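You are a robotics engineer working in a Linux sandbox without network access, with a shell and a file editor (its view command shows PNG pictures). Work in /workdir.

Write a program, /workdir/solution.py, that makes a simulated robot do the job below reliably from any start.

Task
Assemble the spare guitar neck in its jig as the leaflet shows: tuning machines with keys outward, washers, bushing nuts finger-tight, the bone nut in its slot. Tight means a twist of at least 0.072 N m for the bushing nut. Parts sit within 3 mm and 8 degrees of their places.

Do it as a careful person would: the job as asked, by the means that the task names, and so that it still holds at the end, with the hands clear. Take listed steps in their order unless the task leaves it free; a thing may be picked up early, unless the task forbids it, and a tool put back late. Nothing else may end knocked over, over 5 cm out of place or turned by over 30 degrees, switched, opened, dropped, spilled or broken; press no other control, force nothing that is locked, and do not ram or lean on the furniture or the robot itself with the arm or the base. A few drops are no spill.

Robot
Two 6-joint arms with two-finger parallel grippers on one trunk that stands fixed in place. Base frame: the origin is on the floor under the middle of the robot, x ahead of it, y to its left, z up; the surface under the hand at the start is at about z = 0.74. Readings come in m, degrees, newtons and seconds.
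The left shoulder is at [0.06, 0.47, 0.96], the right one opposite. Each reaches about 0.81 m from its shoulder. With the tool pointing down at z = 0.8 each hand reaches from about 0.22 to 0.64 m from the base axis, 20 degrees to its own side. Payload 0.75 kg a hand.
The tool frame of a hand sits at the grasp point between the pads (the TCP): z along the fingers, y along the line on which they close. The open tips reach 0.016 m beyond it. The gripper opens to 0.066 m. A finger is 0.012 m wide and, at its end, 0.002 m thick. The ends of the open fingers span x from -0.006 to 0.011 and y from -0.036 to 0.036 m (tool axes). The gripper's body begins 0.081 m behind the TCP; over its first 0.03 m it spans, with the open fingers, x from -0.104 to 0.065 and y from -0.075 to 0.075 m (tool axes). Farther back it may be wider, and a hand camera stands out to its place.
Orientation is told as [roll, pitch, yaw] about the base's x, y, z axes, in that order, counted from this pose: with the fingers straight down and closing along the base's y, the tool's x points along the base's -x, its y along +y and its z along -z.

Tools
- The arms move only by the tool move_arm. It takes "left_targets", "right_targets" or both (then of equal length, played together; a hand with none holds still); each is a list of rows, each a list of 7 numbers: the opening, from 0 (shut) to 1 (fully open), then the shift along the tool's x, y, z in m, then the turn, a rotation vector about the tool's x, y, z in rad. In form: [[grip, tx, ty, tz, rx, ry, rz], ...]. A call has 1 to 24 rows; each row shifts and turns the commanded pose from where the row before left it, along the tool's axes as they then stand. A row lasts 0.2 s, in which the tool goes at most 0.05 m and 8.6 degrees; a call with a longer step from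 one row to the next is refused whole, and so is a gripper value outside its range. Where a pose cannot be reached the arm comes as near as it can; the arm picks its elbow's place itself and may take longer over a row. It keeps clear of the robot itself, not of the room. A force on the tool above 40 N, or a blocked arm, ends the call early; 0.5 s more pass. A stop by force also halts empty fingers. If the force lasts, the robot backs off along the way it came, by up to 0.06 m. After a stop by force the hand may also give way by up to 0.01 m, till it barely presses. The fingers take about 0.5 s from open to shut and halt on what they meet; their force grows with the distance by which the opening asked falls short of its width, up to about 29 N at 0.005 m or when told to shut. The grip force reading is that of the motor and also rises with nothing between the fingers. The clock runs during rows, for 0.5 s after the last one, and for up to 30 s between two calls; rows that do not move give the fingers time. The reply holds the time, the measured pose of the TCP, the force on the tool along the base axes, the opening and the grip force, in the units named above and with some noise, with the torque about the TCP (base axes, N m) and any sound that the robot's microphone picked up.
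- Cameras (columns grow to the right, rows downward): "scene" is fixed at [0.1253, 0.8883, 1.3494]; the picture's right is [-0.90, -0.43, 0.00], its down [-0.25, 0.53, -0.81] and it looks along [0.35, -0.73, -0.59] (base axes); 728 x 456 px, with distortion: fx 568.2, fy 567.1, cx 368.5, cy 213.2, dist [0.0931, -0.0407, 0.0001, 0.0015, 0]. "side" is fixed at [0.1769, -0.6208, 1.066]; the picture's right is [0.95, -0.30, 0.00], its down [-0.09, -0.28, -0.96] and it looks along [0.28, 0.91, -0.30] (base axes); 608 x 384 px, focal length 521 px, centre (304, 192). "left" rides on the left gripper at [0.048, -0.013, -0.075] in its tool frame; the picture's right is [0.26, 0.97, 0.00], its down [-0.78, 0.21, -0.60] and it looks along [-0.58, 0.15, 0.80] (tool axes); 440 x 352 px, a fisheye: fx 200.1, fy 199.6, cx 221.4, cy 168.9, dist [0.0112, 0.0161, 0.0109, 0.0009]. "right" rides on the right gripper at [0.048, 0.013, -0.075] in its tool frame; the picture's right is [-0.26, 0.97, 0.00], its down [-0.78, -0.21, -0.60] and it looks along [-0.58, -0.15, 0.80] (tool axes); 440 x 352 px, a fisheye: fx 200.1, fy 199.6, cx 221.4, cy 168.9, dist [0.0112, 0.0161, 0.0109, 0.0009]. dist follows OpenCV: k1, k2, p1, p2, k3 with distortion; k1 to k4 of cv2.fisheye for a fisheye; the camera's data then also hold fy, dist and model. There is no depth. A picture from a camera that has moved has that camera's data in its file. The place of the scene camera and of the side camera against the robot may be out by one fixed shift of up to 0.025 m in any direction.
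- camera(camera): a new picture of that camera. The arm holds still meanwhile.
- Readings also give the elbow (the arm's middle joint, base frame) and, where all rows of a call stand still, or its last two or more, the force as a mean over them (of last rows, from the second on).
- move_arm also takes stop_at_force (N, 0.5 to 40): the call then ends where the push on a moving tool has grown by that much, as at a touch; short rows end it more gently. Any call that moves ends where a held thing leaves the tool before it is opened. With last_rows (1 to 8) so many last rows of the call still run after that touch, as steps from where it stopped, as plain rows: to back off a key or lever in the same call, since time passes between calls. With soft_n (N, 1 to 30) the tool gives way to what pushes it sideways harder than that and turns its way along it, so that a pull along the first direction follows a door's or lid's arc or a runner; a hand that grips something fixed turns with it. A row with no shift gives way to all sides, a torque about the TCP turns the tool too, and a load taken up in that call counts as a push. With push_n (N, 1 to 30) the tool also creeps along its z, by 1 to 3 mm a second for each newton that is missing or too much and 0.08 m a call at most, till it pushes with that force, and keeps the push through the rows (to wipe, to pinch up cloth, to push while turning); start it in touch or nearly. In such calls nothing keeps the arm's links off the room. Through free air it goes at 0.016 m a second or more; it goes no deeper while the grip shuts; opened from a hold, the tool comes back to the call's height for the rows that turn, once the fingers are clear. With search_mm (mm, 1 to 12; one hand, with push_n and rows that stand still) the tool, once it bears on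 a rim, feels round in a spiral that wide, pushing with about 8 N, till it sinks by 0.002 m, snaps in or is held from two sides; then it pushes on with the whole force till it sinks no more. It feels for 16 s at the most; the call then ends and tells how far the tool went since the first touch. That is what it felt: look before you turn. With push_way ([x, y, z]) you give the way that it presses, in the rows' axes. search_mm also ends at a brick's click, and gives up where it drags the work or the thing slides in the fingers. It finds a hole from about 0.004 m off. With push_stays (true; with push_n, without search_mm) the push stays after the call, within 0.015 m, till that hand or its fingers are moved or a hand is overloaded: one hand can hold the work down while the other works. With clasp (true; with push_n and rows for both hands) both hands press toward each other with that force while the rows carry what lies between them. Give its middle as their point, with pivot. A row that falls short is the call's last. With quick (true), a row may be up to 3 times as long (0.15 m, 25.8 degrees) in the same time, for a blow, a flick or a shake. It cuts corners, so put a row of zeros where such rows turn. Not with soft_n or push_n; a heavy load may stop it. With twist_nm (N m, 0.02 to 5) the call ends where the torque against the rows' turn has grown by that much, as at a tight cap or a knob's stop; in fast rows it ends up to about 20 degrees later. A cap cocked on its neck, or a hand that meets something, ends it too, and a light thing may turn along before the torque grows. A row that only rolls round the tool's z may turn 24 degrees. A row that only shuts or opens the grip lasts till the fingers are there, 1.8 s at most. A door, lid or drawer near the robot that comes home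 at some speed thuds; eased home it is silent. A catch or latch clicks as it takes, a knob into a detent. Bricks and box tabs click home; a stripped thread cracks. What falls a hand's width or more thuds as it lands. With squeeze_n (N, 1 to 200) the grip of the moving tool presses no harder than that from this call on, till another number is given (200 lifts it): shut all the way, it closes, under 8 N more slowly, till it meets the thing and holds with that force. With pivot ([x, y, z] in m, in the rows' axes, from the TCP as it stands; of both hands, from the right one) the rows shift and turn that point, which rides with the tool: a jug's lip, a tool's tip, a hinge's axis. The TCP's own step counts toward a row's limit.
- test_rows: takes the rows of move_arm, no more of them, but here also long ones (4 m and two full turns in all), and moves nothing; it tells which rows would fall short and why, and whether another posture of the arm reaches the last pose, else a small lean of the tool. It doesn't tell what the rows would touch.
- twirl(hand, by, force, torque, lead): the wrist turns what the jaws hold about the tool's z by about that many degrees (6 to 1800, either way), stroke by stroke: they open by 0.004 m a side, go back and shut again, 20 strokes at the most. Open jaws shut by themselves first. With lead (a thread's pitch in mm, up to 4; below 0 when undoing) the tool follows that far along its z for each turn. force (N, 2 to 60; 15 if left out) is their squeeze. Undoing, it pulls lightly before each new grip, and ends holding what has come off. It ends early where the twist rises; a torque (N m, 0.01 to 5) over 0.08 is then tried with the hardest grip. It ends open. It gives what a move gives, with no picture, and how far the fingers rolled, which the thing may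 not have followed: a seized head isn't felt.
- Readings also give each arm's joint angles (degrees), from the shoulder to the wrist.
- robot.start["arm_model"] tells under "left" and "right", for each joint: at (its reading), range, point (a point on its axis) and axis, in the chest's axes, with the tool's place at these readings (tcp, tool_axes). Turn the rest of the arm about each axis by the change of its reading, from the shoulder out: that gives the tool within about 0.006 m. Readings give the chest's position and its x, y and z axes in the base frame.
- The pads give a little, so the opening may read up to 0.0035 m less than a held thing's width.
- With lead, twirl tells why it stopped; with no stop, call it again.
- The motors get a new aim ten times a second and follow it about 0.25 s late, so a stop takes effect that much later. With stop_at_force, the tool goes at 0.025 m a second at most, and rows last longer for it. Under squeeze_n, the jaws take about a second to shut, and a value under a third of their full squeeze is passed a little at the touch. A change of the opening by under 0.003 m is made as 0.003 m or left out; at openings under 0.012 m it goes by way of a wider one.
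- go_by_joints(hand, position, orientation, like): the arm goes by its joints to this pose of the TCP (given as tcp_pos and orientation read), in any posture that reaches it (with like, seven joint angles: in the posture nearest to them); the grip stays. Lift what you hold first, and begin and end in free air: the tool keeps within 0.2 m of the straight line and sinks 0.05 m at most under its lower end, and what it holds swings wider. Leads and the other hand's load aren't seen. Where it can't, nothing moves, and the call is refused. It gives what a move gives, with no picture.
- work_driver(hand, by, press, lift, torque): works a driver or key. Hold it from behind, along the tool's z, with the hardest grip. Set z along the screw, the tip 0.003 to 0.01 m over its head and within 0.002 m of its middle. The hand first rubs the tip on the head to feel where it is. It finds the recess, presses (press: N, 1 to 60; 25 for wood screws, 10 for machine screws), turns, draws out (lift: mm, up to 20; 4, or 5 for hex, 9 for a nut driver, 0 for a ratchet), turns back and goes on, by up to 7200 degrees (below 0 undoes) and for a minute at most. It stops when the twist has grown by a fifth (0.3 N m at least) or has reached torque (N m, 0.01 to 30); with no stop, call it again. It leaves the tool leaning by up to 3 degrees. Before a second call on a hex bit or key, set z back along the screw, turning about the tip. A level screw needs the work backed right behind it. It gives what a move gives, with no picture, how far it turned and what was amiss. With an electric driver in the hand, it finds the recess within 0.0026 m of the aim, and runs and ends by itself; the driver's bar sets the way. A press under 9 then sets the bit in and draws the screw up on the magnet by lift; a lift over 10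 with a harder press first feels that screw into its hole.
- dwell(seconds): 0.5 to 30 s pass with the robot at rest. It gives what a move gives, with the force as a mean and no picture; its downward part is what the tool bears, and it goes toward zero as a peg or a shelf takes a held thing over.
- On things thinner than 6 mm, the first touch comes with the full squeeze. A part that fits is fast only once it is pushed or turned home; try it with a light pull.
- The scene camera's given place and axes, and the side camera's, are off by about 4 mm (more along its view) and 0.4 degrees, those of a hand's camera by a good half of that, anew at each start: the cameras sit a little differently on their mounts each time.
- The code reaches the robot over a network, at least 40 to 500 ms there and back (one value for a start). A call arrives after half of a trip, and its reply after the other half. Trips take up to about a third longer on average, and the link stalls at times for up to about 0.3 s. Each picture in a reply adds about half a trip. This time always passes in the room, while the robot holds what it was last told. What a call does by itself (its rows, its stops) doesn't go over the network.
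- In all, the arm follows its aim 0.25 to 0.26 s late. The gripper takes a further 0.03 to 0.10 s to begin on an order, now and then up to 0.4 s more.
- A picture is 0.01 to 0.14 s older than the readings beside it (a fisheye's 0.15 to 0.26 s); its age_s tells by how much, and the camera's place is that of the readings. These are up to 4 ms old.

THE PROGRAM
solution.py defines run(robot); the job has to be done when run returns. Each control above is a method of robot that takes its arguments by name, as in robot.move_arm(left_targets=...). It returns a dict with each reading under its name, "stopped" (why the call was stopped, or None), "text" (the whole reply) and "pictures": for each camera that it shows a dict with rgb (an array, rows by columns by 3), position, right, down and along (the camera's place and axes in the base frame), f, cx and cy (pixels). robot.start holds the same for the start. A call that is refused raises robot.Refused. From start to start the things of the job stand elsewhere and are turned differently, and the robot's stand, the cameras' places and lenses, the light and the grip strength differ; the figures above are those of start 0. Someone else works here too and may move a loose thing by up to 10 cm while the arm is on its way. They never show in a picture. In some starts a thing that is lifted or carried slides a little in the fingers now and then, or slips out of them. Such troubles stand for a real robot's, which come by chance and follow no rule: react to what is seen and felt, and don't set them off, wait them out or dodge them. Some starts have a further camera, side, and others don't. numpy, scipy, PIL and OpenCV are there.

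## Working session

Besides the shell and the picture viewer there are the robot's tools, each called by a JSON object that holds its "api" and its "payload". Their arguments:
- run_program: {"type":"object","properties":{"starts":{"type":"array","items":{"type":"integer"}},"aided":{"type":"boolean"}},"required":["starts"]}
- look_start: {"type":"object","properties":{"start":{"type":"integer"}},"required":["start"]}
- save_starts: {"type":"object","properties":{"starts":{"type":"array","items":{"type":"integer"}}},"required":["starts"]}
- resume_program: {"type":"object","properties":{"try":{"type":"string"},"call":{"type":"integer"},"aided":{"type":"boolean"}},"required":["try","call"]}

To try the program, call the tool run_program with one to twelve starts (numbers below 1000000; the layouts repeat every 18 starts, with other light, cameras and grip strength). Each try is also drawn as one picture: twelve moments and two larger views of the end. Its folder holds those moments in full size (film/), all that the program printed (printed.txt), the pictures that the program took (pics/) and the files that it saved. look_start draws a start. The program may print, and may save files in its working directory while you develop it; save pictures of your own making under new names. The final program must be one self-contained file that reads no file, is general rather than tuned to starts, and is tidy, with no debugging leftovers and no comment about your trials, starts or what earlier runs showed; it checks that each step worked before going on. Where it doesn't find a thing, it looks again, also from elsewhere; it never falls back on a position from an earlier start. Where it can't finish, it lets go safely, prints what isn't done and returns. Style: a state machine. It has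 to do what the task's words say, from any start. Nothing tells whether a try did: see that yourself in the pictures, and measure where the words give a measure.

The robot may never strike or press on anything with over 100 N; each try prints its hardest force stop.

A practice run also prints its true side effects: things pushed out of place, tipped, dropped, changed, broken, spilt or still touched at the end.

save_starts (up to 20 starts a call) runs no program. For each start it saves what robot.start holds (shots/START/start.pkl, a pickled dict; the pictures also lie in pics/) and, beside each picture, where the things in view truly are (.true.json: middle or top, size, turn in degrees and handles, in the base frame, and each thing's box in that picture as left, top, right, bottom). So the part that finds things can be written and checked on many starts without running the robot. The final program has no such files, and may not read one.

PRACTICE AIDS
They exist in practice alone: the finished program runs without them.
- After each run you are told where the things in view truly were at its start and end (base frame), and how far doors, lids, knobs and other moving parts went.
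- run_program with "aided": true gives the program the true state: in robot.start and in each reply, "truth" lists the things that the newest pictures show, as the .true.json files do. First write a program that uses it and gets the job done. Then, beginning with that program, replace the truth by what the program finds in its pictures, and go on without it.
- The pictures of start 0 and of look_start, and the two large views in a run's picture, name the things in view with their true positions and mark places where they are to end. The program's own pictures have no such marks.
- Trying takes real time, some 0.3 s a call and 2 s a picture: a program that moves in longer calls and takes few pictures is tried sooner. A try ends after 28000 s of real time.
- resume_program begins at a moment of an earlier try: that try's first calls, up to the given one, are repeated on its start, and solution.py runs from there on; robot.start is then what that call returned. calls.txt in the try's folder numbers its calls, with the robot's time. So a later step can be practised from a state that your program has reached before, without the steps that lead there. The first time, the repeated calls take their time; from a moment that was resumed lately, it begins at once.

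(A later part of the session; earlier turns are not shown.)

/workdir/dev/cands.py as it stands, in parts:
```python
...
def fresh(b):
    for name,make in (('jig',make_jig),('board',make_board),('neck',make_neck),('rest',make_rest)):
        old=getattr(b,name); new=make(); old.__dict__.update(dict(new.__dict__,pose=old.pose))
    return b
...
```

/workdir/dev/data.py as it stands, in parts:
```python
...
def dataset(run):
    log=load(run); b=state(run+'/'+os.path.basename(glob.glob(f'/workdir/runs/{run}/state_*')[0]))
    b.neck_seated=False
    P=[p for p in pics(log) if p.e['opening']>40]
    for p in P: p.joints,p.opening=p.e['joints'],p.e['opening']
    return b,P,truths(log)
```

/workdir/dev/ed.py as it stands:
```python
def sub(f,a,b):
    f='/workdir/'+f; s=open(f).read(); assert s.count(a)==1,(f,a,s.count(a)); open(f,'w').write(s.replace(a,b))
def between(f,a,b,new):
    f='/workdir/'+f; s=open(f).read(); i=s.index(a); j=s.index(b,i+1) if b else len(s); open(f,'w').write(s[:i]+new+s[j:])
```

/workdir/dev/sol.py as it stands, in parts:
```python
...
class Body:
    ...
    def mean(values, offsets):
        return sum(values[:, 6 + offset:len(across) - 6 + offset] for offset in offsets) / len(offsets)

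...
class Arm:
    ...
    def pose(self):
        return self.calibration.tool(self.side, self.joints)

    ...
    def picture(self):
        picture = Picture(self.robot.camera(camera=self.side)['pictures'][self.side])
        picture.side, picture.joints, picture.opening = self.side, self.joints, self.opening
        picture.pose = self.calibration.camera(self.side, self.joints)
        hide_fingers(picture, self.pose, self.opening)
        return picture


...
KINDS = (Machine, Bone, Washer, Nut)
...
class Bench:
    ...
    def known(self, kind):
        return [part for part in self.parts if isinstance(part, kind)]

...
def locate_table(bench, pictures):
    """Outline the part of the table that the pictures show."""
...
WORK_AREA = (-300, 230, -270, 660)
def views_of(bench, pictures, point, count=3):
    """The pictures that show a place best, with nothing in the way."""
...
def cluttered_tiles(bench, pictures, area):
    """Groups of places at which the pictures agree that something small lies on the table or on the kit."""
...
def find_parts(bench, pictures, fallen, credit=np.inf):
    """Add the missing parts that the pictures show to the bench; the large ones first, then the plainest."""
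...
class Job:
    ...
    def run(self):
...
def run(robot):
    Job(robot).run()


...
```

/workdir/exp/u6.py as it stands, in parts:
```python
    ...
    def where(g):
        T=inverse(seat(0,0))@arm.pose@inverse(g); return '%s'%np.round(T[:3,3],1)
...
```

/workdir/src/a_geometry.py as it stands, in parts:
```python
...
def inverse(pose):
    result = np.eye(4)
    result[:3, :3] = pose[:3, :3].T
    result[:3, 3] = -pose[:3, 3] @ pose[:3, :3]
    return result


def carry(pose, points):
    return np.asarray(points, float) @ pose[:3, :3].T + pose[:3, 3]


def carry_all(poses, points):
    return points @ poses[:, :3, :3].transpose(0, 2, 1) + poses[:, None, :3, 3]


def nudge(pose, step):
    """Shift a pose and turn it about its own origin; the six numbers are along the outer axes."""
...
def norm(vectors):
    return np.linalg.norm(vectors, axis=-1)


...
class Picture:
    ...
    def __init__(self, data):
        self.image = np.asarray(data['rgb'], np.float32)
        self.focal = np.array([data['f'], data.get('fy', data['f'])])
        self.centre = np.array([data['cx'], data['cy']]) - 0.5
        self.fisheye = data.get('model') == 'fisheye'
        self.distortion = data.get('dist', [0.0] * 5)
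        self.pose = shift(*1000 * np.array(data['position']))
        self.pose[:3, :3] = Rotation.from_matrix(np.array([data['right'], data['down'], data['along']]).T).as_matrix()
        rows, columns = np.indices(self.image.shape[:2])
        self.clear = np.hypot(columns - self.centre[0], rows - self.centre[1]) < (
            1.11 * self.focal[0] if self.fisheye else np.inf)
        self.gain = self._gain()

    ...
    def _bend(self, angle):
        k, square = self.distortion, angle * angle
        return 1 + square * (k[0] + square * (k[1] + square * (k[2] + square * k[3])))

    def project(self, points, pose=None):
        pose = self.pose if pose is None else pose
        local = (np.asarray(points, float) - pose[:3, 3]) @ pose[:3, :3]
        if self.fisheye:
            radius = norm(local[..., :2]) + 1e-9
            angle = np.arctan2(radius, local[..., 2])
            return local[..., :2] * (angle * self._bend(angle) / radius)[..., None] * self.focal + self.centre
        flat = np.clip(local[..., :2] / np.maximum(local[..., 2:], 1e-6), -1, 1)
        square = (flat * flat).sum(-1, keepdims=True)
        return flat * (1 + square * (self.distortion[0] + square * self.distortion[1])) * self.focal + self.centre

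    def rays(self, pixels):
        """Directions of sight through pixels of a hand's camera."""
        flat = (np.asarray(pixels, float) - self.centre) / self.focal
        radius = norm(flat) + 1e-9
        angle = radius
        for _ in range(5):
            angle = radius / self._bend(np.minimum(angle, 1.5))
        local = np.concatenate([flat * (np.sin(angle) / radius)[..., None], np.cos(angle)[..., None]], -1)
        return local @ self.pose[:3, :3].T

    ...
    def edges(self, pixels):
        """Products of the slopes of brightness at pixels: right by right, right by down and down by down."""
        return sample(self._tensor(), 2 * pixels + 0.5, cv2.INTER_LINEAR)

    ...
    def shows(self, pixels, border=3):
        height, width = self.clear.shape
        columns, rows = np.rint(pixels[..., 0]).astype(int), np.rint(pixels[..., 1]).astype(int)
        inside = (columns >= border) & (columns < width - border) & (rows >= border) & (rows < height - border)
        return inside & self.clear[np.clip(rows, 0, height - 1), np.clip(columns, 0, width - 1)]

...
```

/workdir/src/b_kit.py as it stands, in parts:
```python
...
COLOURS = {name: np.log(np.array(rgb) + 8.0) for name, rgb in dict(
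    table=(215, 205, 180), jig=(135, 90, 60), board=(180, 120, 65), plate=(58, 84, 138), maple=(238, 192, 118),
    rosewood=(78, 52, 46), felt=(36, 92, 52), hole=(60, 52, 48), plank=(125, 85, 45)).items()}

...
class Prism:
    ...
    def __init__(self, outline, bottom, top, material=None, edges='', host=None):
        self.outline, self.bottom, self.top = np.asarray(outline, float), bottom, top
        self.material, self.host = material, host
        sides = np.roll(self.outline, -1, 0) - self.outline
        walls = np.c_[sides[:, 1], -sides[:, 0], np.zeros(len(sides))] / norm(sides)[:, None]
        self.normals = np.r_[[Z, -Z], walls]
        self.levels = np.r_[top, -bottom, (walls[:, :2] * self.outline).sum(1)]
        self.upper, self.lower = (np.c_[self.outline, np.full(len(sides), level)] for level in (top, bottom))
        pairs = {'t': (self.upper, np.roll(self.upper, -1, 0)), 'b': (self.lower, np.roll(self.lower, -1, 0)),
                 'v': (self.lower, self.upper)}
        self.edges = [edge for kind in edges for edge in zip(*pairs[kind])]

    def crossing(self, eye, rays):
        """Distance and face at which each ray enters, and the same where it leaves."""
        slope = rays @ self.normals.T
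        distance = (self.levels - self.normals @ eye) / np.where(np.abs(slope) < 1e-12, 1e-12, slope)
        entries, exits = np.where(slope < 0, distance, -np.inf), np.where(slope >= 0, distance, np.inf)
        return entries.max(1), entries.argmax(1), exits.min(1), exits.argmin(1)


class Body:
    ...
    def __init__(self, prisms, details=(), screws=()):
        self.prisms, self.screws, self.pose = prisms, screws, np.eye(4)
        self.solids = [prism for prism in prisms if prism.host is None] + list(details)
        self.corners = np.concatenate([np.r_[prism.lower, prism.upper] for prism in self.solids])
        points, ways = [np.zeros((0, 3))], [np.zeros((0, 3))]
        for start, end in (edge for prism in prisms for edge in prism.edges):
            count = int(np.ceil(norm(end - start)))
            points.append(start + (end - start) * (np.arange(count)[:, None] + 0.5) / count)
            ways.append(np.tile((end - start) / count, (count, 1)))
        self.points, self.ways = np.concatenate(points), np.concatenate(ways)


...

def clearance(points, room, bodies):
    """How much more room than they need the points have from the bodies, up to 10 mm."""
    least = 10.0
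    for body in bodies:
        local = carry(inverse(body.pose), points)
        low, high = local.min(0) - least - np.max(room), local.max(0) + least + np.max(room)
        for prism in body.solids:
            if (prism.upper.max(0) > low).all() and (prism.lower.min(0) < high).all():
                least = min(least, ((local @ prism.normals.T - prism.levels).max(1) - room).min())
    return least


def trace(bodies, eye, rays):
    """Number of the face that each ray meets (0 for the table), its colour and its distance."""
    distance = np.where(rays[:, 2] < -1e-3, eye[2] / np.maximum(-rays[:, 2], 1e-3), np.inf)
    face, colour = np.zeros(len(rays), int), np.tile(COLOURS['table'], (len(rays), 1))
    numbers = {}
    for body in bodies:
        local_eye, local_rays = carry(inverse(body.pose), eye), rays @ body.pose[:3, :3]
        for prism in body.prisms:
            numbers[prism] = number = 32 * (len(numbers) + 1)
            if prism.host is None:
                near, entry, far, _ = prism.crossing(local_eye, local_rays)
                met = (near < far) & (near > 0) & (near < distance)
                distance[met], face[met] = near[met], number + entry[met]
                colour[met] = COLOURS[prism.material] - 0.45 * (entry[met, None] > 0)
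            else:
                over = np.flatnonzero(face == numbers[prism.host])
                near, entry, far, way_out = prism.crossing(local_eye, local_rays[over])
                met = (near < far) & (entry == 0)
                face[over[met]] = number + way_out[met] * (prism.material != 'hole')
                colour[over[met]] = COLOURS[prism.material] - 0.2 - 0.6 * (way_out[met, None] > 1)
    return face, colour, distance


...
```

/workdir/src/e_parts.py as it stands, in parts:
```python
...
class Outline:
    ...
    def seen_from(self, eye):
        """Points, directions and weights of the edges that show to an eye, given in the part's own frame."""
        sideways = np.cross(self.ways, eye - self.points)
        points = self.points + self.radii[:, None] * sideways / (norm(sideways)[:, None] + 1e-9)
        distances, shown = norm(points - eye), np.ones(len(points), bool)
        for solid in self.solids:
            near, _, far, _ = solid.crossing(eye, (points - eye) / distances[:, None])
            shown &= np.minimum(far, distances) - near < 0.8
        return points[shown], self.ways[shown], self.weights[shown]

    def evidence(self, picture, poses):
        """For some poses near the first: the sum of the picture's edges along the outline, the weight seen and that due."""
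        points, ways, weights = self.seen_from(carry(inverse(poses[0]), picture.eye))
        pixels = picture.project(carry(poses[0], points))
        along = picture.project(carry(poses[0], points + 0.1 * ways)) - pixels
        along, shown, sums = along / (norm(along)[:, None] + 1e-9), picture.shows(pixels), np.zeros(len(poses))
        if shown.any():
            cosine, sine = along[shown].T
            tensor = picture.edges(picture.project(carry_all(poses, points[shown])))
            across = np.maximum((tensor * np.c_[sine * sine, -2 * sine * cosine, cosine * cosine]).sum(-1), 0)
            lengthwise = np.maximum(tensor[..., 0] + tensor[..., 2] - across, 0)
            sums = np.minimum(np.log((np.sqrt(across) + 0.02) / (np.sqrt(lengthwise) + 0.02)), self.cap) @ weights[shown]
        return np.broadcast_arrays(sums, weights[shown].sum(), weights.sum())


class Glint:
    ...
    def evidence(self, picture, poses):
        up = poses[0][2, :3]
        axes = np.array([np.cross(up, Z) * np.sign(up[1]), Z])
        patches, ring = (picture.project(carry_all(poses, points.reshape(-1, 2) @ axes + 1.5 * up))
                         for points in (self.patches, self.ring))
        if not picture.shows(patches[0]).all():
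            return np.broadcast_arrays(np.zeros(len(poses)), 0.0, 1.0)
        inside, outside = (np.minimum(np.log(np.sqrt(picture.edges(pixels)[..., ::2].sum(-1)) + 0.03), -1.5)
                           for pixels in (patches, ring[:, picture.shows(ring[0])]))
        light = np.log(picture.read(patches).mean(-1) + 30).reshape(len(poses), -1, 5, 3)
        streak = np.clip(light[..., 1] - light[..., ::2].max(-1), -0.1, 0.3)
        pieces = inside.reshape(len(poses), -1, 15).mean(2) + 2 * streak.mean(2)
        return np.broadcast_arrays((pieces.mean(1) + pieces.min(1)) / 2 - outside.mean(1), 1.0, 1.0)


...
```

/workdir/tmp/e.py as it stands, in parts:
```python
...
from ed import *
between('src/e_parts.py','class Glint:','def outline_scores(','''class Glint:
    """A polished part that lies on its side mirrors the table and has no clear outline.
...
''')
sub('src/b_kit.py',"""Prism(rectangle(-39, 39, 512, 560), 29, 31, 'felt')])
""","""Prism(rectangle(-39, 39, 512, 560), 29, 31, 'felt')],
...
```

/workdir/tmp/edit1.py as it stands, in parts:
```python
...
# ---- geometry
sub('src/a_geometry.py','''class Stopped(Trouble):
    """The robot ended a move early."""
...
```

```bash
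cd /workdir; cat dev/mock.py; cat dev/ed.py; cat build.py; cat exp/hooks.py exp/notight.py exp/which.py; ls runs | tail -40
```

```text
"""Kinematic mock: checks control flow and planning on the recorded surveys."""
from data import *
import sol,time,traceback,copy,multiprocessing as mp
cv2.setNumThreads(1)
class Refused(Exception): pass
class Fake:
    Refused=Refused
    def __init__(s,b,log):
        s.b=b; s.cmd={a.side:forward(a.side,a.joints) for a in b.arms}; s.w={k:66. for k in SIDES}; s.n=0; s.t=0; s.worst=[]
        for a in b.arms: a.command=s.cmd[a.side].copy(); a.robot=s; a.friction.terms*=0; a.friction.learn=lambda *a:None; a.load=None; a.held=np.eye(4); a.width=0
    def reply(s):
        r=dict(stopped=None); s.n+=1
        for k,c in s.cmd.items():
            r[k+'_tcp_pos']=c[:3,3]/1000; r[k+'_orientation']=Rotation.from_matrix(c[:3,:3]@DOWN[:3,:3].T).as_euler('xyz',degrees=True); r[k+'_gripper_width']=s.w[k]/1000; r[k+'_joint angles']=[0]*7
        return r
    def move_arm(s,**kw):
        for a in s.b.arms:
            k=a.side
            for row in kw.get(k+'_targets',[]):
                assert norm(row[1:4])<.05 and norm(row[4:])<.15 and 0<=row[0]<=1,row
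                s.cmd[k]=s.cmd[k]@nudge(np.eye(4),np.r_[1000*np.array(row[1:4]),row[4:]]); s.t+=.2
                j=backward(k,s.cmd[k]); over=np.degrees(np.maximum(JOINT_RANGE[:,0]-j,j-JOINT_RANGE[:,1]))
                if over.max()>4: s.worst.append((STATE[0],k,int(over.argmax()),round(over.max())))
                if row[0]>0: s.w[k]=66*row[0]
                elif a.load is None:
                    tip=carry(a.pose,TIP); p=min(s.b.parts,key=lambda p:norm(p.centre-tip))
                    s.w[k]=44 if norm(p.centre-tip)>25 else 10.4 if isinstance(p,Nut) else np.mean(p.grip(inverse(p.pose)@a.pose))
        s.t+=.8
        return s.reply()
    def go_by_joints(s,hand,position,orientation,like):
        s.cmd[hand]=read_pose({hand+'_tcp_pos':position,hand+'_orientation':orientation},hand); s.t+=1; return s.reply()
STATE=['']
def job(r):
    r,seed=(r.split(':')+[''])[:2]
    b0,P,T=dataset(r); f=f'tmp/mock_{r}.pkl'; b=b0
    b.located=list(b.bodies); b.lost=[]; b.phantoms=[]; b.oriented=list(b.arms); b.random=np.random.default_rng(0); b.whim=0
    for body in b.bodies: body.corners=np.concatenate([np.r_[p.lower,p.upper] for p in body.solids])
    out=[]; sol.debug=lambda *a: out.append(' '.join(str(np.round(x) if isinstance(x,np.ndarray) else x) for x in a)) if a[0] in('fetch','TROUBLE') else None
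    locate_table(b,P)
    if os.path.exists(f): b.parts=pickle.load(open(f,'rb'))
    else: find_parts(b,P,False); pickle.dump(b.parts,open(f,'wb'))
    if seed:
        R=np.random.default_rng(int(seed)); b.parts=[p for p in b.parts if isinstance(p,(Washer,Bone))]; r+='_'+seed
        while b.missing(Machine):
            p=Machine(upright(R.uniform(-195,-50),R.uniform(-130,605),0,R.uniform(0,360)))
            if b.free_room(p,p.pose)>-1 and clearance(carry(p.pose,p.corners),12,b.parts)>0: b.parts.append(p)
        while b.missing(Nut):
            pose=upright(R.uniform(-207,91),R.uniform(-204,416),0,R.uniform(0,60)); pose[2,3]=surface(pose[:3,3],[b.board])
            p=Nut(pose@Nut.POSTURES[int(R.random()<.15)][0])
            if b.free_room(p,shift(z=2.1)@p.pose)>-0.5 and clearance(carry(p.pose,p.corners),8,b.parts)>0: b.parts.append(p)
    line=r[4:]+' found '+str([len(b.known(k)) for k in KINDS])+' inverted %d'%sum(astray(p.pose) for p in b.parts)
    for i in range(b.missing(Nut)): b.parts.append(Nut(upright(88,130+60*i,0)))
    for i in range(b.missing(Washer)): b.parts.append(Washer(upright(-100,-200+30*i,0)))
    b.robot=Fake(b,None)
    class Pic: fits={b.neck:(100,100)}
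    Bench.look=lambda s,arm:Pic
    sol.fit_outline=lambda pictures,outline,pose,*a,**k:(pose,1.2); sol.recognise=lambda *a:[]; sol.shaded_right=lambda *a:True
    sol.nut_height=lambda *a:NUT_HOME; real=sol.twist_nut
    def tw(arm,poses,flats,stepwise): return real(arm,poses,flats,False)[0],True
    sol.twist_nut=tw
    sol.survey=lambda *a:None; sol.search_near=lambda *a:None
    def ms(j): STATE[0]=j.state and j.state.__name__
    sol.milestone=ms
    j=Job.__new__(Job); j.bench=b; j.state=j.machines; j.surveys,j.troubles,j.fewest_left=1,0,np.inf; j.PATIENCE=1; t0=time.time()
    sol.print=lambda *a:None
    try: j.run()
    except Exception: out.append('TROUBLE '+traceback.format_exc(limit=-3))
    sol.twist_nut=real
    open(f'tmp/mock_{r}.txt','w').write('\n'.join(out)+'\n')
    w={}
    for e in b.robot.worst: w[e[:3]]=max(w.get(e[:3],0),e[3])
    print(line,'left',len(j.left_to_do()),'picks',sum(o[0]=='f' for o in out),'cpu',round(time.time()-t0),'t',round(b.robot.t),w,[o for o in out if o[0]=='T'][:1],[(p.NAME[:2],*p.pose[:2,3].round().tolist(),round(heading(p.pose)),round(tilt_of(p.pose))) for p in b.parts if not p.done][:4] if len(j.left_to_do()) else '',flush=True)
if __name__=='__main__':
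    with mp.Pool(2,maxtasksperchild=1) as p: p.map(job,sys.argv[1:] or RUNS,1)
def sub(f,a,b):
    f='/workdir/'+f; s=open(f).read(); assert s.count(a)==1,(f,a,s.count(a)); open(f,'w').write(s.replace(a,b))
def between(f,a,b,new):
    f='/workdir/'+f; s=open(f).read(); i=s.index(a); j=s.index(b,i+1) if b else len(s); open(f,'w').write(s[:i]+new+s[j:])
import sys,glob
parts=[open(f).read() for f in sorted(glob.glob('/workdir/src/*.py'))]
out='/workdir/solution.py'
args=sys.argv[1:]
open('/workdir/dev/sol.py','w').write(''.join(parts)+'\n\ndef debug(*a): pass\ndef milestone(*a): pass\n')
if args!=['lib']:
    if args and args!=['final']: parts+=['\n\n'+open('/workdir/exp/hooks.py').read()]+['\n\n'+open(a).read() for a in args if a!='dev']
    open(out,'w').write(''.join(parts)); compile(''.join(parts),out,'exec')
# ---- development hooks (not part of the final program)
import pickle, traceback
LOG=[]; TAG=['']
np.set_printoptions(precision=2,suppress=True,linewidth=200)
def _slim(r): return {k:v for k,v in r.items() if k not in('text','pictures','arm_model')}
class Spy:
    def __init__(s,robot): s._r=robot; s.start=robot.start; s.Refused=robot.Refused; s.n=0; s.upto=0; s.origin=None; s.clock=0; s.truth=robot.start.get('truth'); LOG.append(dict(kind='start',reply={k:v for k,v in robot.start.items() if k not in('text','pictures')}))
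    def __getattr__(s,name):
        f=getattr(s._r,name)
        def call(**kw):
            if s.n<s.upto:
                e=s.old[s.n+1]; assert e['kind']==name,(s.n,name,e['kind']); r=dict(e['reply'],text=e.get('text') or '')
                if name=='camera': r['pictures']={kw['camera']:dict(e['data'],rgb=cv2.imread(e['file'])[...,::-1])}
            else: r=f(**kw)
            s.n+=1; s.clock=r.get('clock',s.clock); s.truth=r.get('truth') or s.truth
            e=dict(kind=name,n=s.n,args=kw,reply=_slim(r),tag=TAG[0],clock=s.clock)
            if name=='camera' and s.n<=s.upto: e['file']=s.old[s.n]['file']
            if name=='camera': e['data']={k:v for k,v in r['pictures'][kw['camera']].items() if k!='rgb'}
            elif r.get('stopped') or set(kw)&{'push_n','search_mm','twist_nm'} or name not in('move_arm','go_by_joints') or 'sound' in r.get('text',''): e['text']=r.get('text')
            LOG.append(e); return r
        return call
_pic=Arm.picture
def _picture(self):
    p=_pic(self); LOG[-1].update(side=self.side,joints=self.joints,opening=self.opening,pose=p.pose); p.entry=LOG[-1]; return p
Arm.picture=_picture
_absorb=Calibration.absorb_edges
def _absorb2(self,p,bodies):
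    r=_absorb(self,p,bodies); p.entry.update(pose=p.pose,tool=self.tool(p.side,p.joints)); return r
Calibration.absorb_edges=_absorb2
_send=Arm.send
def _send2(self,rows,**kw):
    try: _send(self,rows,**kw)
    finally: LOG[-1].update(side=self.side,command=self.command,joints=self.joints,ways=self.ways.copy(),pose=self.pose)
Arm.send=_send2
_anchor=Arm.anchor
def _anchor2(self,c):
    _anchor(self,c); LOG[-1].update(side=self.side,command=self.command,joints=self.joints,ways=self.ways.copy(),pose=self.pose)
Arm.anchor=_anchor2
def save_log(): pickle.dump(LOG,open('log.pkl','wb'))
def note(**kw): LOG.append(dict(kind='note',tag=TAG[0],**kw))
_real_run=globals().get('run')
def run(robot):
    try: (globals().get('experiment') or _real_run)(Spy(robot))
    except BaseException as e: print('CRASH',repr(e),[(f.name,f.lineno) for f in traceback.extract_tb(e.__traceback__)])
    finally: save_log()

import sys as _sys, types as _types, io as _io
def _register():
    m=_types.ModuleType('sol'); m.__dict__.update(globals()); _sys.modules['sol']=m
    for v in list(globals().values()):
        if isinstance(v,type) and v.__module__ in(__name__,'builtins') and v.__name__ in globals() and v not in(int,float,str):
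            try: v.__module__='sol'
            except TypeError: pass
def checkpoint(robot,state,name=''):
    _register()
    class P(pickle.Pickler):
        def persistent_id(s,o): return 'robot' if o is robot else None
    with open('state_%d.pkl'%robot.n,'wb') as f: P(f).dump((state,robot.n,robot.origin))
    print('== checkpoint',name,'call',robot.n,'t=%.0f'%robot.clock)
def restore(robot,path):
    _register()
    class U(pickle.Unpickler):
        def persistent_load(s,p): return robot
    state,robot.n,robot.origin=U(open(path,'rb')).load(); return state
def true_things(robot,name):
    if robot.origin is None:
        t=[t for t in robot.start['truth'] if t['name']=='guitar neck'][0]
        robot.origin=np.round((np.array(t['centre'])*1000-[633,215,0])/50)*50+[517.1,-25.25,0]; robot.origin[2]=740
    return [dict(t,pose=upright(*(np.array(t['centre'])*1000-robot.origin),t['yaw'])) for t in robot.truth if t['name']==name]
def debug(*a):
    t=' '.join(str(np.round(x,1) if isinstance(x,(np.ndarray,float)) and a[0]!='sight' else x) for x in a)
    n=next((e['n'] for e in LOG[::-1] if 'n' in e),0)
    with open('debug.txt','a') as f: f.write('%d %s\n'%(n,t))

_last=[None]
def milestone(job):
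    robot=job.bench.robot; key=(len(job.left_to_do()),job.state and job.state.__name__,job.troubles)
    TAG[0]=str(key[1])
    if key!=_last[0] and job.state and robot.n!=getattr(job,'_n',None):
        job._n=robot.n; _register()
        class P(pickle.Pickler):
            def persistent_id(s,o): return 'robot' if o is robot else None
        with open('state_%d.pkl'%robot.n,'wb') as f: P(f).dump((job,robot.n,robot.origin))
        save_log(); debug('== state',key,'t=%.0f'%robot.clock)
    _last[0]=key
    if STOP and STOP(job): job.state=None
STOP=None
def replay(robot,run,upto):
    """The job of a run at its last saved state before a call; the calls up to that one are answered from the log."""
    import glob
    d='/workdir/runs/'+run; log=pickle.load(open(d+'/log.pkl','rb'))
    fs=sorted((f for f in glob.glob(d+'/pics/*.png') if not f.split('/')[-1].startswith('000')),key=lambda f:int(f.split('/')[-1].split('_')[0]))
    for e,f in zip([e for e in log if e['kind']=='camera' and 'file' not in e],fs): e['file']=f
    robot.old={e['n']:e for e in log if 'n' in e}; robot.upto=upto
    n=max(k for k in (int(f.split('_')[-1][:-4]) for f in glob.glob(d+'/state_*.pkl')) if k<=upto)
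    return restore(robot,d+'/state_%d.pkl'%n)
def ticket():
    import os
    k=0
    while True:
        try: os.mkdir('/workdir/tmp/tickets/%d'%k); return k
        except FileExistsError: k+=1
class Done(BaseException): pass
def tighten_nut(bench, nut): nut.done=True
Job.PATIENCE=4
def which(robot):
    import glob
    for f in glob.glob('/workdir/shots/*/start.pkl'):
        s=pickle.load(open(f,'rb'))
        if np.allclose(s['pictures']['scene']['position'],robot.start['pictures']['scene']['position'],atol=2e-4) and abs(s['pictures']['scene']['f']-robot.start['pictures']['scene']['f'])<.05: return int(f.split('/')[-2])
049_start193
049_start212
049_start231
049_start269
049_start56
049_start76
049_start96
050_start0
050_start11
050_start13
050_start23
051_start0
051_start11
051_start13
051_start23
052_start1
052_start11
052_start12
052_start13
052_start14
052_start2
052_start3
052_start4
052_start5
052_start8
053_start11
054_start11
055_start11
056_start0
056_start1
056_start10
056_start12
056_start13
056_start15
056_start2
056_start3
056_start4
056_start6
056_start7
056_start9
```

```bash
cd /workdir; cat > tmp/a.py <<'EOF'
import sys; sys.path.insert(0,'/workdir/dev')
from cands import *
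import time, cProfile, pstats
import matplotlib
EOF
python3 - <<'EOF'
import sys; sys.path.insert(0,'/workdir/dev')
from ed import *
sub('src/a_geometry.py',"    return np.linalg.norm(vectors, axis=-1)","    return np.sqrt(np.einsum('...i,...i', vectors, vectors))")
EOF
python3 build.py lib
cat > tmp/a.py <<'EOF'
import sys; sys.path.insert(0,'/workdir/dev')
from cands import *
import time, cProfile, pstats
b,P,T=dataset('048_start11'); b=fresh(b); b.located=list(b.bodies); b.parts=[]; b.phantoms=[]
locate_table(b,P)
t=time.time(); tiles=list(cluttered_tiles(b,P,WORK_AREA)); print(len(P),len(tiles),time.time()-t)
t=time.time(); V=[views_of(b,P,p.mean(0)+8*Z) for p in tiles]; print(sum(map(bool,V)),time.time()-t)
xs=np.array([p.mean(0)[0] for p,v in zip(tiles,V) if v]); print(np.histogram(xs,range(-240,241,40))[0])
cProfile.run('find_parts(b,P,False)','tmp/p.out'); pstats.Stats('tmp/p.out').sort_stats('tottime').print_stats(14)
print([len(b.known(k)) for k in KINDS])
EOF
dev/py tmp/a.py 2>&1 | cut -c1-150
```

```text
24 467 5.103173732757568
239 4.124460220336914
[ 5 19 54 51 34 16 27 15 11  0  1  6]
Sat Dec 26 08:12:09 2026    tmp/p.out

         15193300 function calls (15193298 primitive calls) in 101.910 seconds

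   Ordered by: internal time
   List reduced from 210 to 14 due to restriction <14>

   ncalls  tottime  percall  cumtime  percall filename:lineno(function)
   503096   15.833    0.000   15.833    0.000 {method 'reduce' of 'numpy.ufunc' objects}
   135925   10.397    0.000   16.620    0.000 /workdir/dev/sol.py:141(project)
    41277    8.018    0.000   83.881    0.002 /workdir/dev/sol.py:1151(evidence)
   135082    5.930    0.000    9.666    0.000 /workdir/dev/sol.py:266(crossing)
    41720    4.274    0.000    4.274    0.000 {remap}
    41277    3.767    0.000   19.308    0.000 /workdir/dev/sol.py:1141(seen_from)
    41277    3.214    0.000    3.301    0.000 /workdir/dev/sol.py:55(carry_all)
   135925    2.824    0.000    2.824    0.000 /workdir/dev/sol.py:137(_bend)
   287340    2.806    0.000    2.806    0.000 {built-in method numpy._core._multiarray_umath.c_einsum}
    52928    2.149    0.000    5.473    0.000 /workdir/dev/sol.py:196(shows)
   287340    2.018    0.000    5.566    0.000 /workdir/dev/sol.py:93(norm)


[6, 1, 6, 6]
```

```bash
cd /workdir; python3 - <<'EOF'
import sys; sys.path.insert(0,'/workdir/dev')
from ed import *
sub('src/b_kit.py','''        """Distance and face at which each ray enters, and the same where it leaves."""
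        slope = rays @ self.normals.T
        distance = (self.levels - self.normals @ eye) / np.where(np.abs(slope) < 1e-12, 1e-12, slope)
        entries, exits = np.where(slope < 0, distance, -np.inf), np.where(slope >= 0, distance, np.inf)
        return entries.max(1), entries.argmax(1), exits.min(1), exits.argmin(1)
''','''        """Distances at which each ray (a column) enters behind each face (a row), and those at which it leaves."""
        slope = self.normals @ rays.T + 1e-12
        distance = (self.levels - self.normals @ eye)[:, None] / slope
        return np.where(slope < 0, distance, -np.inf), np.where(slope >= 0, distance, np.inf)

    def distance(self, points):
        """How far these points lie outside, taken face by face."""
        return (self.normals @ points.T - self.levels[:, None]).max(0)
''')
sub('src/b_kit.py','''                near, entry, far, _ = prism.crossing(local_eye, local_rays)
                met = (near < far) & (near > 0) & (near < distance)
                distance[met], face[met] = near[met], number + entry[met]
                colour[met] = COLOURS[prism.material] - 0.45 * (entry[met, None] > 0)
            else:
                over = np.flatnonzero(face == numbers[prism.host])
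                near, entry, far, way_out = prism.crossing(local_eye, local_rays[over])
                met = (near < far) & (entry == 0)
                face[over[met]] = number + way_out[met] * (prism.material != 'hole')
                colour[over[met]] = COLOURS[prism.material] - 0.2 - 0.6 * (way_out[met, None] > 1)
''','''                entries, exits = prism.crossing(local_eye, local_rays)
                near = entries.max(0)
                met = (near < exits.min(0)) & (near > 0) & (near < distance)
                entry = entries[:, met].argmax(0)
                distance[met], face[met] = near[met], number + entry
                colour[met] = COLOURS[prism.material] - 0.45 * (entry[:, None] > 0)
            else:
                over = np.flatnonzero(face == numbers[prism.host])
                entries, exits = prism.crossing(local_eye, local_rays[over])
                met = (entries.max(0) < exits.min(0)) & (entries.argmax(0) == 0)
                way_out = exits[:, met].argmin(0)
                face[over[met]] = number + way_out
                colour[over[met]] = COLOURS[prism.material] - 0.2 - 0.6 * (way_out[:, None] > 1)
''')
sub('src/b_kit.py',", hole=(60, 52, 48), plank",", plank")
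sub('src/b_kit.py','''        pairs = {'t':''','''        self.low, self.high = self.lower.min(0), self.upper.max(0)
        pairs = {'t':''')
between('src/b_kit.py','def clearance','def trace','''def clearance(points, room, bodies):
    """How much more room than they need the points have from the bodies, up to 10 mm."""
    least, middle, margin = 10.0, points.mean(0), 10 + np.max(room)
    radius = norm(points - middle).max() + margin
    for body in bodies:
        if norm(body.pose[:3, 3] - middle) < radius + body.radius:
            local = carry(inverse(body.pose), points)
            low, high = local.T.copy().min(1) - margin, local.T.copy().max(1) + margin
            for prism in itertools.compress(body.solids, ((body.highs > low) & (body.lows < high)).all(1)):
                least = min(least, (prism.distance(local) - room).min())
    return least


''')
sub('src/b_kit.py','''        points, ways = [np.zeros((0, 3))], [np.zeros((0, 3))]
''','''        self.lows = np.array([prism.lower.min(0) for prism in self.solids])
        self.highs = np.array([prism.upper.max(0) for prism in self.solids])
        self.radius = norm(self.corners).max()
        points, ways = [np.zeros((0, 3))], [np.zeros((0, 3))]
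''')
sub('src/b_kit.py','''        self.low, self.high = self.lower.min(0), self.upper.max(0)
''','')
sub('src/b_kit.py','''            low, high = local.T.copy().min(1) - margin, local.T.copy().max(1) + margin
''','''            low, high = local.min(0) - margin, local.max(0) + margin
''')
sub('src/e_parts.py','''            near, _, far, _ = solid.crossing(eye, (points - eye) / distances[:, None])
            shown &= np.minimum(far, distances) - near < 0.8
''','''            entries, exits = solid.crossing(eye, (points - eye) / distances[:, None])
            shown &= np.minimum(exits.min(0), distances) - entries.max(0) < 0.8
''')
sub('src/e_parts.py','''        pixels = picture.project(carry(poses[0], points))
        along = picture.project(carry(poses[0], points + 0.1 * ways)) - pixels
        along, shown, sums = along / (norm(along)[:, None] + 1e-9), picture.shows(pixels), np.zeros(len(poses))
        if shown.any():
            cosine, sine = along[shown].T
            tensor = picture.edges(picture.project(carry_all(poses, points[shown])))
            across = np.maximum((tensor * np.c_[sine * sine, -2 * sine * cosine, cosine * cosine]).sum(-1), 0)
            lengthwise = np.maximum(tensor[..., 0] + tensor[..., 2] - across, 0)
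''','''        pixels, ahead = picture.project(carry(poses[0], [points, points + 0.1 * ways]))
        shown, sums = picture.shows(pixels), np.zeros(len(poses))
        if shown.any():
            cosine, sine = np.float32((ahead - pixels)[shown].T / (norm(ahead - pixels)[shown] + 1e-9))
            right, both, down = picture.edges(picture.project_all(poses, points[shown])).transpose(2, 0, 1)
            across = np.maximum(right * sine ** 2 - both * (2 * sine * cosine) + down * cosine ** 2, 0)
            lengthwise = np.maximum(right + down - across, 0)
''')
sub('src/e_parts.py','''(picture.project(carry_all(poses, points.reshape(-1, 2) @ axes + 1.5 * up))
''','''(picture.project_all(poses, points.reshape(-1, 2) @ axes + 1.5 * up)
''')
sub('src/a_geometry.py','''def carry_all(poses, points):
    return points @ poses[:, :3, :3].transpose(0, 2, 1) + poses[:, None, :3, 3]


''','')
between('src/a_geometry.py','    def project(self','    def rays','''    def _pixels(self, x, y, z):
        if self.fisheye:
            radius = np.sqrt(x * x + y * y) + 1e-9
            angle = np.arctan2(radius, z)
            scale = angle * self._bend(angle) / radius
        else:
            x, y = (np.clip(value / np.maximum(z, 1e-6), -1, 1) for value in (x, y))
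            scale = 1 + (x * x + y * y) * (self.distortion[0] + (x * x + y * y) * self.distortion[1])
        return np.stack([value * scale * float(focal) + float(centre)
                         for value, focal, centre in zip((x, y), self.focal, self.centre)], -1)

    def project(self, points, pose=None):
        return self._pixels(*np.moveaxis(carry(inverse(self.pose if pose is None else pose), points), -1, 0))

    def project_all(self, poses, points):
        """Pixels of a thing's points for each of many poses."""
        rows = np.float32(inverse(self.pose)[:3] @ poses).transpose(1, 0, 2)
        return self._pixels(*(rows[..., :3] @ np.float32(points.T) + rows[..., 3:]))

''')
sub('src/a_geometry.py',"self.distortion = data.get('dist', [0.0] * 5)","self.distortion = [float(term) for term in data.get('dist', [0] * 5)]")
EOF
grep -n "crossing\|'hole'\|carry_all" src/* dev/logs.py exp/hooks.py; python3 build.py lib; dev/py tmp/a.py 2>&1 | cut -c1-150
```

```text
src/b_kit.py:46:    def crossing(self, eye, rays):
src/b_kit.py:138:                entries, exits = prism.crossing(local_eye, local_rays)
src/b_kit.py:146:                entries, exits = prism.crossing(local_eye, local_rays[over])
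src/e_parts.py:42:            entries, exits = solid.crossing(eye, (points - eye) / distances[:, None])
24 467 4.438322067260742
239 5.9643635749816895
[ 5 19 54 51 34 16 27 15 11  0  1  6]
Sat Dec 26 08:14:26 2026    tmp/p.out

         14729958 function calls (14729956 primitive calls) in 92.418 seconds

   Ordered by: internal time
   List reduced from 212 to 14 due to restriction <14>

   ncalls  tottime  percall  cumtime  percall filename:lineno(function)
   462908   12.384    0.000   12.384    0.000 {method 'reduce' of 'numpy.ufunc' objects}
    41277    7.767    0.000   73.311    0.002 /workdir/dev/sol.py:1165(evidence)
    94648    5.189    0.000    9.529    0.000 /workdir/dev/sol.py:137(_pixels)
   135082    5.020    0.000    5.098    0.000 /workdir/dev/sol.py:270(crossing)
    41720    4.342    0.000    4.342    0.000 {remap}
    41277    4.094    0.000   17.001    0.000 /workdir/dev/sol.py:1155(seen_from)
    41277    2.410    0.000    8.061    0.000 /workdir/dev/sol.py:151(project_all)
    52928    2.379    0.000    5.886    0.000 /workdir/dev/sol.py:200(shows)
   145596    2.108    0.000    3.554    0.000 /workdir/dev/sol.py:44(inverse)
    94648    1.983    0.000    1.983    0.000 /workdir/dev/sol.py:133(_bend)
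   145631    1.880    0.000    2.221    0.000 /workdir/dev/sol.py:51(carry)


[6, 1, 6, 6]
```

```bash
cd /workdir; for r in 1 2 4 7 12 13; do echo "== $r"; grep -h "TROUBLE" runs/056_start$r/debug.txt | cut -c1-130; tail -1 runs/056_start$r/debug.txt; cat runs/056_start$r/printed.txt | grep -i "not done" | sort | uniq -c; done; for r in 052_start*; do :; done; for d in runs/052_start*; do echo "== $d"; grep -h "TROUBLE" $d/debug.txt | cut -c1-110 | head -5; done
```

```text
== 1
146 TROUBLE machines Trouble('a tuning machine does not go into its pocket')
312 TROUBLE machines Trouble('the fingers do not get down round a tuning machine')
456 TROUBLE machines Trouble('the fingers have missed a tuning machine')
466 TROUBLE machines Trouble('no tuning machine can be brought to its place')
468 TROUBLE machines Trouble('no tuning machine can be brought to its place')
470 TROUBLE machines Trouble('no tuning machine can be brought to its place')
472 TROUBLE machines Trouble('no tuning machine can be brought to its place')
472 TROUBLE machines Trouble('no tuning machine can be brought to its place')
      1 Not done: a bone nut is not in its slot
      6 Not done: a bushing nut is not tight
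      2 Not done: a tuning machine is not in its pocket
      6 Not done: a washer is not on its post
      1 Not done: the neck is not in the jig
== 2
173 TROUBLE machines Trouble('a tuning machine does not stand flat in its pocket')
386 TROUBLE machines Trouble('the fingers do not get down round a tuning machine')
447 TROUBLE machines Trouble('no tuning machine can be brought to its place')
452 TROUBLE machines Trouble('no tuning machine can be brought to its place')
454 TROUBLE machines Trouble('no tuning machine can be brought to its place')
456 TROUBLE machines Trouble('no tuning machine can be brought to its place')
458 TROUBLE machines Trouble('no tuning machine can be brought to its place')
458 TROUBLE machines Trouble('no tuning machine can be brought to its place')
      1 Not done: a bone nut is not in its slot
      6 Not done: a bushing nut is not tight
      1 Not done: a tuning machine is not in its pocket
      6 Not done: a washer is not on its post
      1 Not done: the neck is not in the jig
== 4
225 TROUBLE machines Trouble('the fingers do not get down round a tuning machine')
273 TROUBLE machines Trouble('the fingers have lost a tuning machine')
336 TROUBLE machines Trouble('the fingers have lost a tuning machine')
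344 TROUBLE machines Trouble('no tuning machine can be reached')
346 TROUBLE machines Trouble('no tuning machine can be reached')
346 TROUBLE machines Trouble('no tuning machine can be reached')
      1 Not done: a bone nut is not in its slot
      6 Not done: a bushing nut is not tight
      4 Not done: a tuning machine is not in its pocket
      6 Not done: a washer is not on its post
      1 Not done: the neck is not in the jig
== 7
91 TROUBLE machines Trouble('the fingers do not get down round a bushing nut')
591 TROUBLE washers Trouble('the fingers have missed a washer')
716 TROUBLE washers Stopped('stopped in row 3 (right hand): the held thing left the tool; the commanded pose is now the measured o
895 TROUBLE nuts Trouble('no bushing nut can be brought to its place')
897 TROUBLE nuts Trouble('no bushing nut can be brought to its place')
899 TROUBLE nuts Trouble('no bushing nut can be brought to its place')
901 TROUBLE nuts Trouble('no bushing nut can be brought to its place')
903 TROUBLE nuts Trouble('no bushing nut can be brought to its place')
903 TROUBLE nuts Trouble('no bushing nut can be brought to its place')
      1 Not done: a bone nut is not in its slot
      1 Not done: a bushing nut is not tight
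== 12
264 TROUBLE machines Trouble('the fingers do not get down round a tuning machine')
276 TROUBLE machines Trouble('a tuning machine is not where it was')
360 TROUBLE machines Trouble('the fingers do not get down round a tuning machine')
374 TROUBLE machines Trouble('a tuning machine is not where it was')
479 TROUBLE machines Trouble('a tuning machine does not stand flat in its pocket')
479 == state (18, 'finish', 5) t=978
      1 Not done: a bone nut is not in its slot
      6 Not done: a bushing nut is not tight
      4 Not done: a tuning machine is not in its pocket
      6 Not done: a washer is not on its post
      1 Not done: the neck is not in the jig
== 13
133 TROUBLE machines Trouble('the fingers have lost a tuning machine')
434 TROUBLE neck Trouble('the neck is not where it should be')
478 TROUBLE neck Trouble('the neck is not where it should be')
703 TROUBLE washers Trouble('a washer is not where it was')
977 TROUBLE nuts Trouble('a bushing nut is not where it was')
993 TROUBLE nuts Trouble('a bushing nut is not where it was')
1006 TROUBLE nuts Trouble('no bushing nut can be brought to its place')
1008 TROUBLE nuts Trouble('no bushing nut can be brought to its place')
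1010 TROUBLE nuts Trouble('no bushing nut can be brought to its place')
1010 TROUBLE nuts Trouble('no bushing nut can be brought to its place')
      1 Not done: a bone nut is not in its slot
      1 Not done: a bushing nut is not tight
== runs/052_start1
17 TROUBLE orient Trouble('the right hand does not find the jig')
32 TROUBLE orient Trouble('the right hand does not find the jig')
49 TROUBLE orient Trouble('the right hand does not find the jig')
65 TROUBLE orient Trouble('the right hand does not find the jig')
82 TROUBLE orient Trouble('the right hand does not find the jig')
== runs/052_start11
146 TROUBLE machines Trouble('a tuning machine is not where it was')
168 TROUBLE machines Stopped('stopped in row 5 (left hand): the held thing left the tool; the commanded pose i
268 TROUBLE machines Trouble('a tuning machine does not go into its pocket')
334 TROUBLE machines Trouble('a tuning machine does not go into its pocket')
446 TROUBLE machines Missing('no loose tuning machine is in sight')
== runs/052_start12
163 TROUBLE machines Trouble('a tuning machine stands askew in its pocket')
232 TROUBLE machines Trouble('a tuning machine does not go into its pocket')
313 TROUBLE machines Trouble('a tuning machine does not go into its pocket')
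335 TROUBLE machines Trouble('a tuning machine is not where it was')
416 TROUBLE machines Trouble('a tuning machine does not go into its pocket')
== runs/052_start13
339 TROUBLE machines Trouble('a tuning machine does not go into its pocket')
352 TROUBLE machines Trouble('a tuning machine is not where it was')
421 TROUBLE machines Trouble('a tuning machine does not go into its pocket')
435 TROUBLE machines Trouble('a tuning machine is not where it was')
498 TROUBLE machines Trouble('a tuning machine does not go into its pocket')
== runs/052_start14
193 TROUBLE machines Trouble('a tuning machine does not go into its pocket')
894 TROUBLE nuts Trouble('a bushing nut is not where it was')
903 TROUBLE nuts Trouble('a bushing nut cannot be moved from where it lies')
905 TROUBLE nuts Trouble('a bushing nut cannot be moved from where it lies')
907 TROUBLE nuts Trouble('a bushing nut cannot be moved from where it lies')
== runs/052_start2
17 TROUBLE orient Trouble('the right hand does not find the jig')
32 TROUBLE orient Trouble('the right hand does not find the jig')
40 TROUBLE orient Trouble('the right hand does not find the jig')
46 TROUBLE orient Trouble('the right hand does not find the jig')
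52 TROUBLE orient Trouble('the right hand does not find the jig')
== runs/052_start3
173 TROUBLE machines Trouble('a tuning machine does not go into its pocket')
312 TROUBLE machines Trouble('a tuning machine does not go into its pocket')
== runs/052_start4
319 TROUBLE machines Trouble('a tuning machine does not go into its pocket')
415 TROUBLE machines Trouble('a tuning machine stands askew in its pocket')
482 TROUBLE neck Stopped('stopped in row 6 (left hand): the held thing left the tool; the commanded pose is no
568 TROUBLE neck Trouble('the neck is not down in the jig')
620 TROUBLE neck Trouble('the fingers have lost the neck')
== runs/052_start5
134 TROUBLE machines Stopped('stopped in row 5 (right hand): the held thing left the tool; the commanded pose 
411 TROUBLE machines Missing('no loose tuning machine is in sight')
455 TROUBLE machines Missing('no loose tuning machine is in sight')
501 TROUBLE machines Missing('no loose tuning machine is in sight')
546 TROUBLE machines Missing('no loose tuning machine is in sight')
== runs/052_start8
144 TROUBLE machines Trouble('a tuning machine does not go into its pocket')
390 TROUBLE machines Trouble('a tuning machine is not where it was')
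511 TROUBLE neck Trouble('the neck is not where it should be')
599 TROUBLE neck Trouble('the neck is not where it should be')
796 TROUBLE washers Stopped('stopped in row 3 (right hand): the held thing left the tool; the commanded pose i
```

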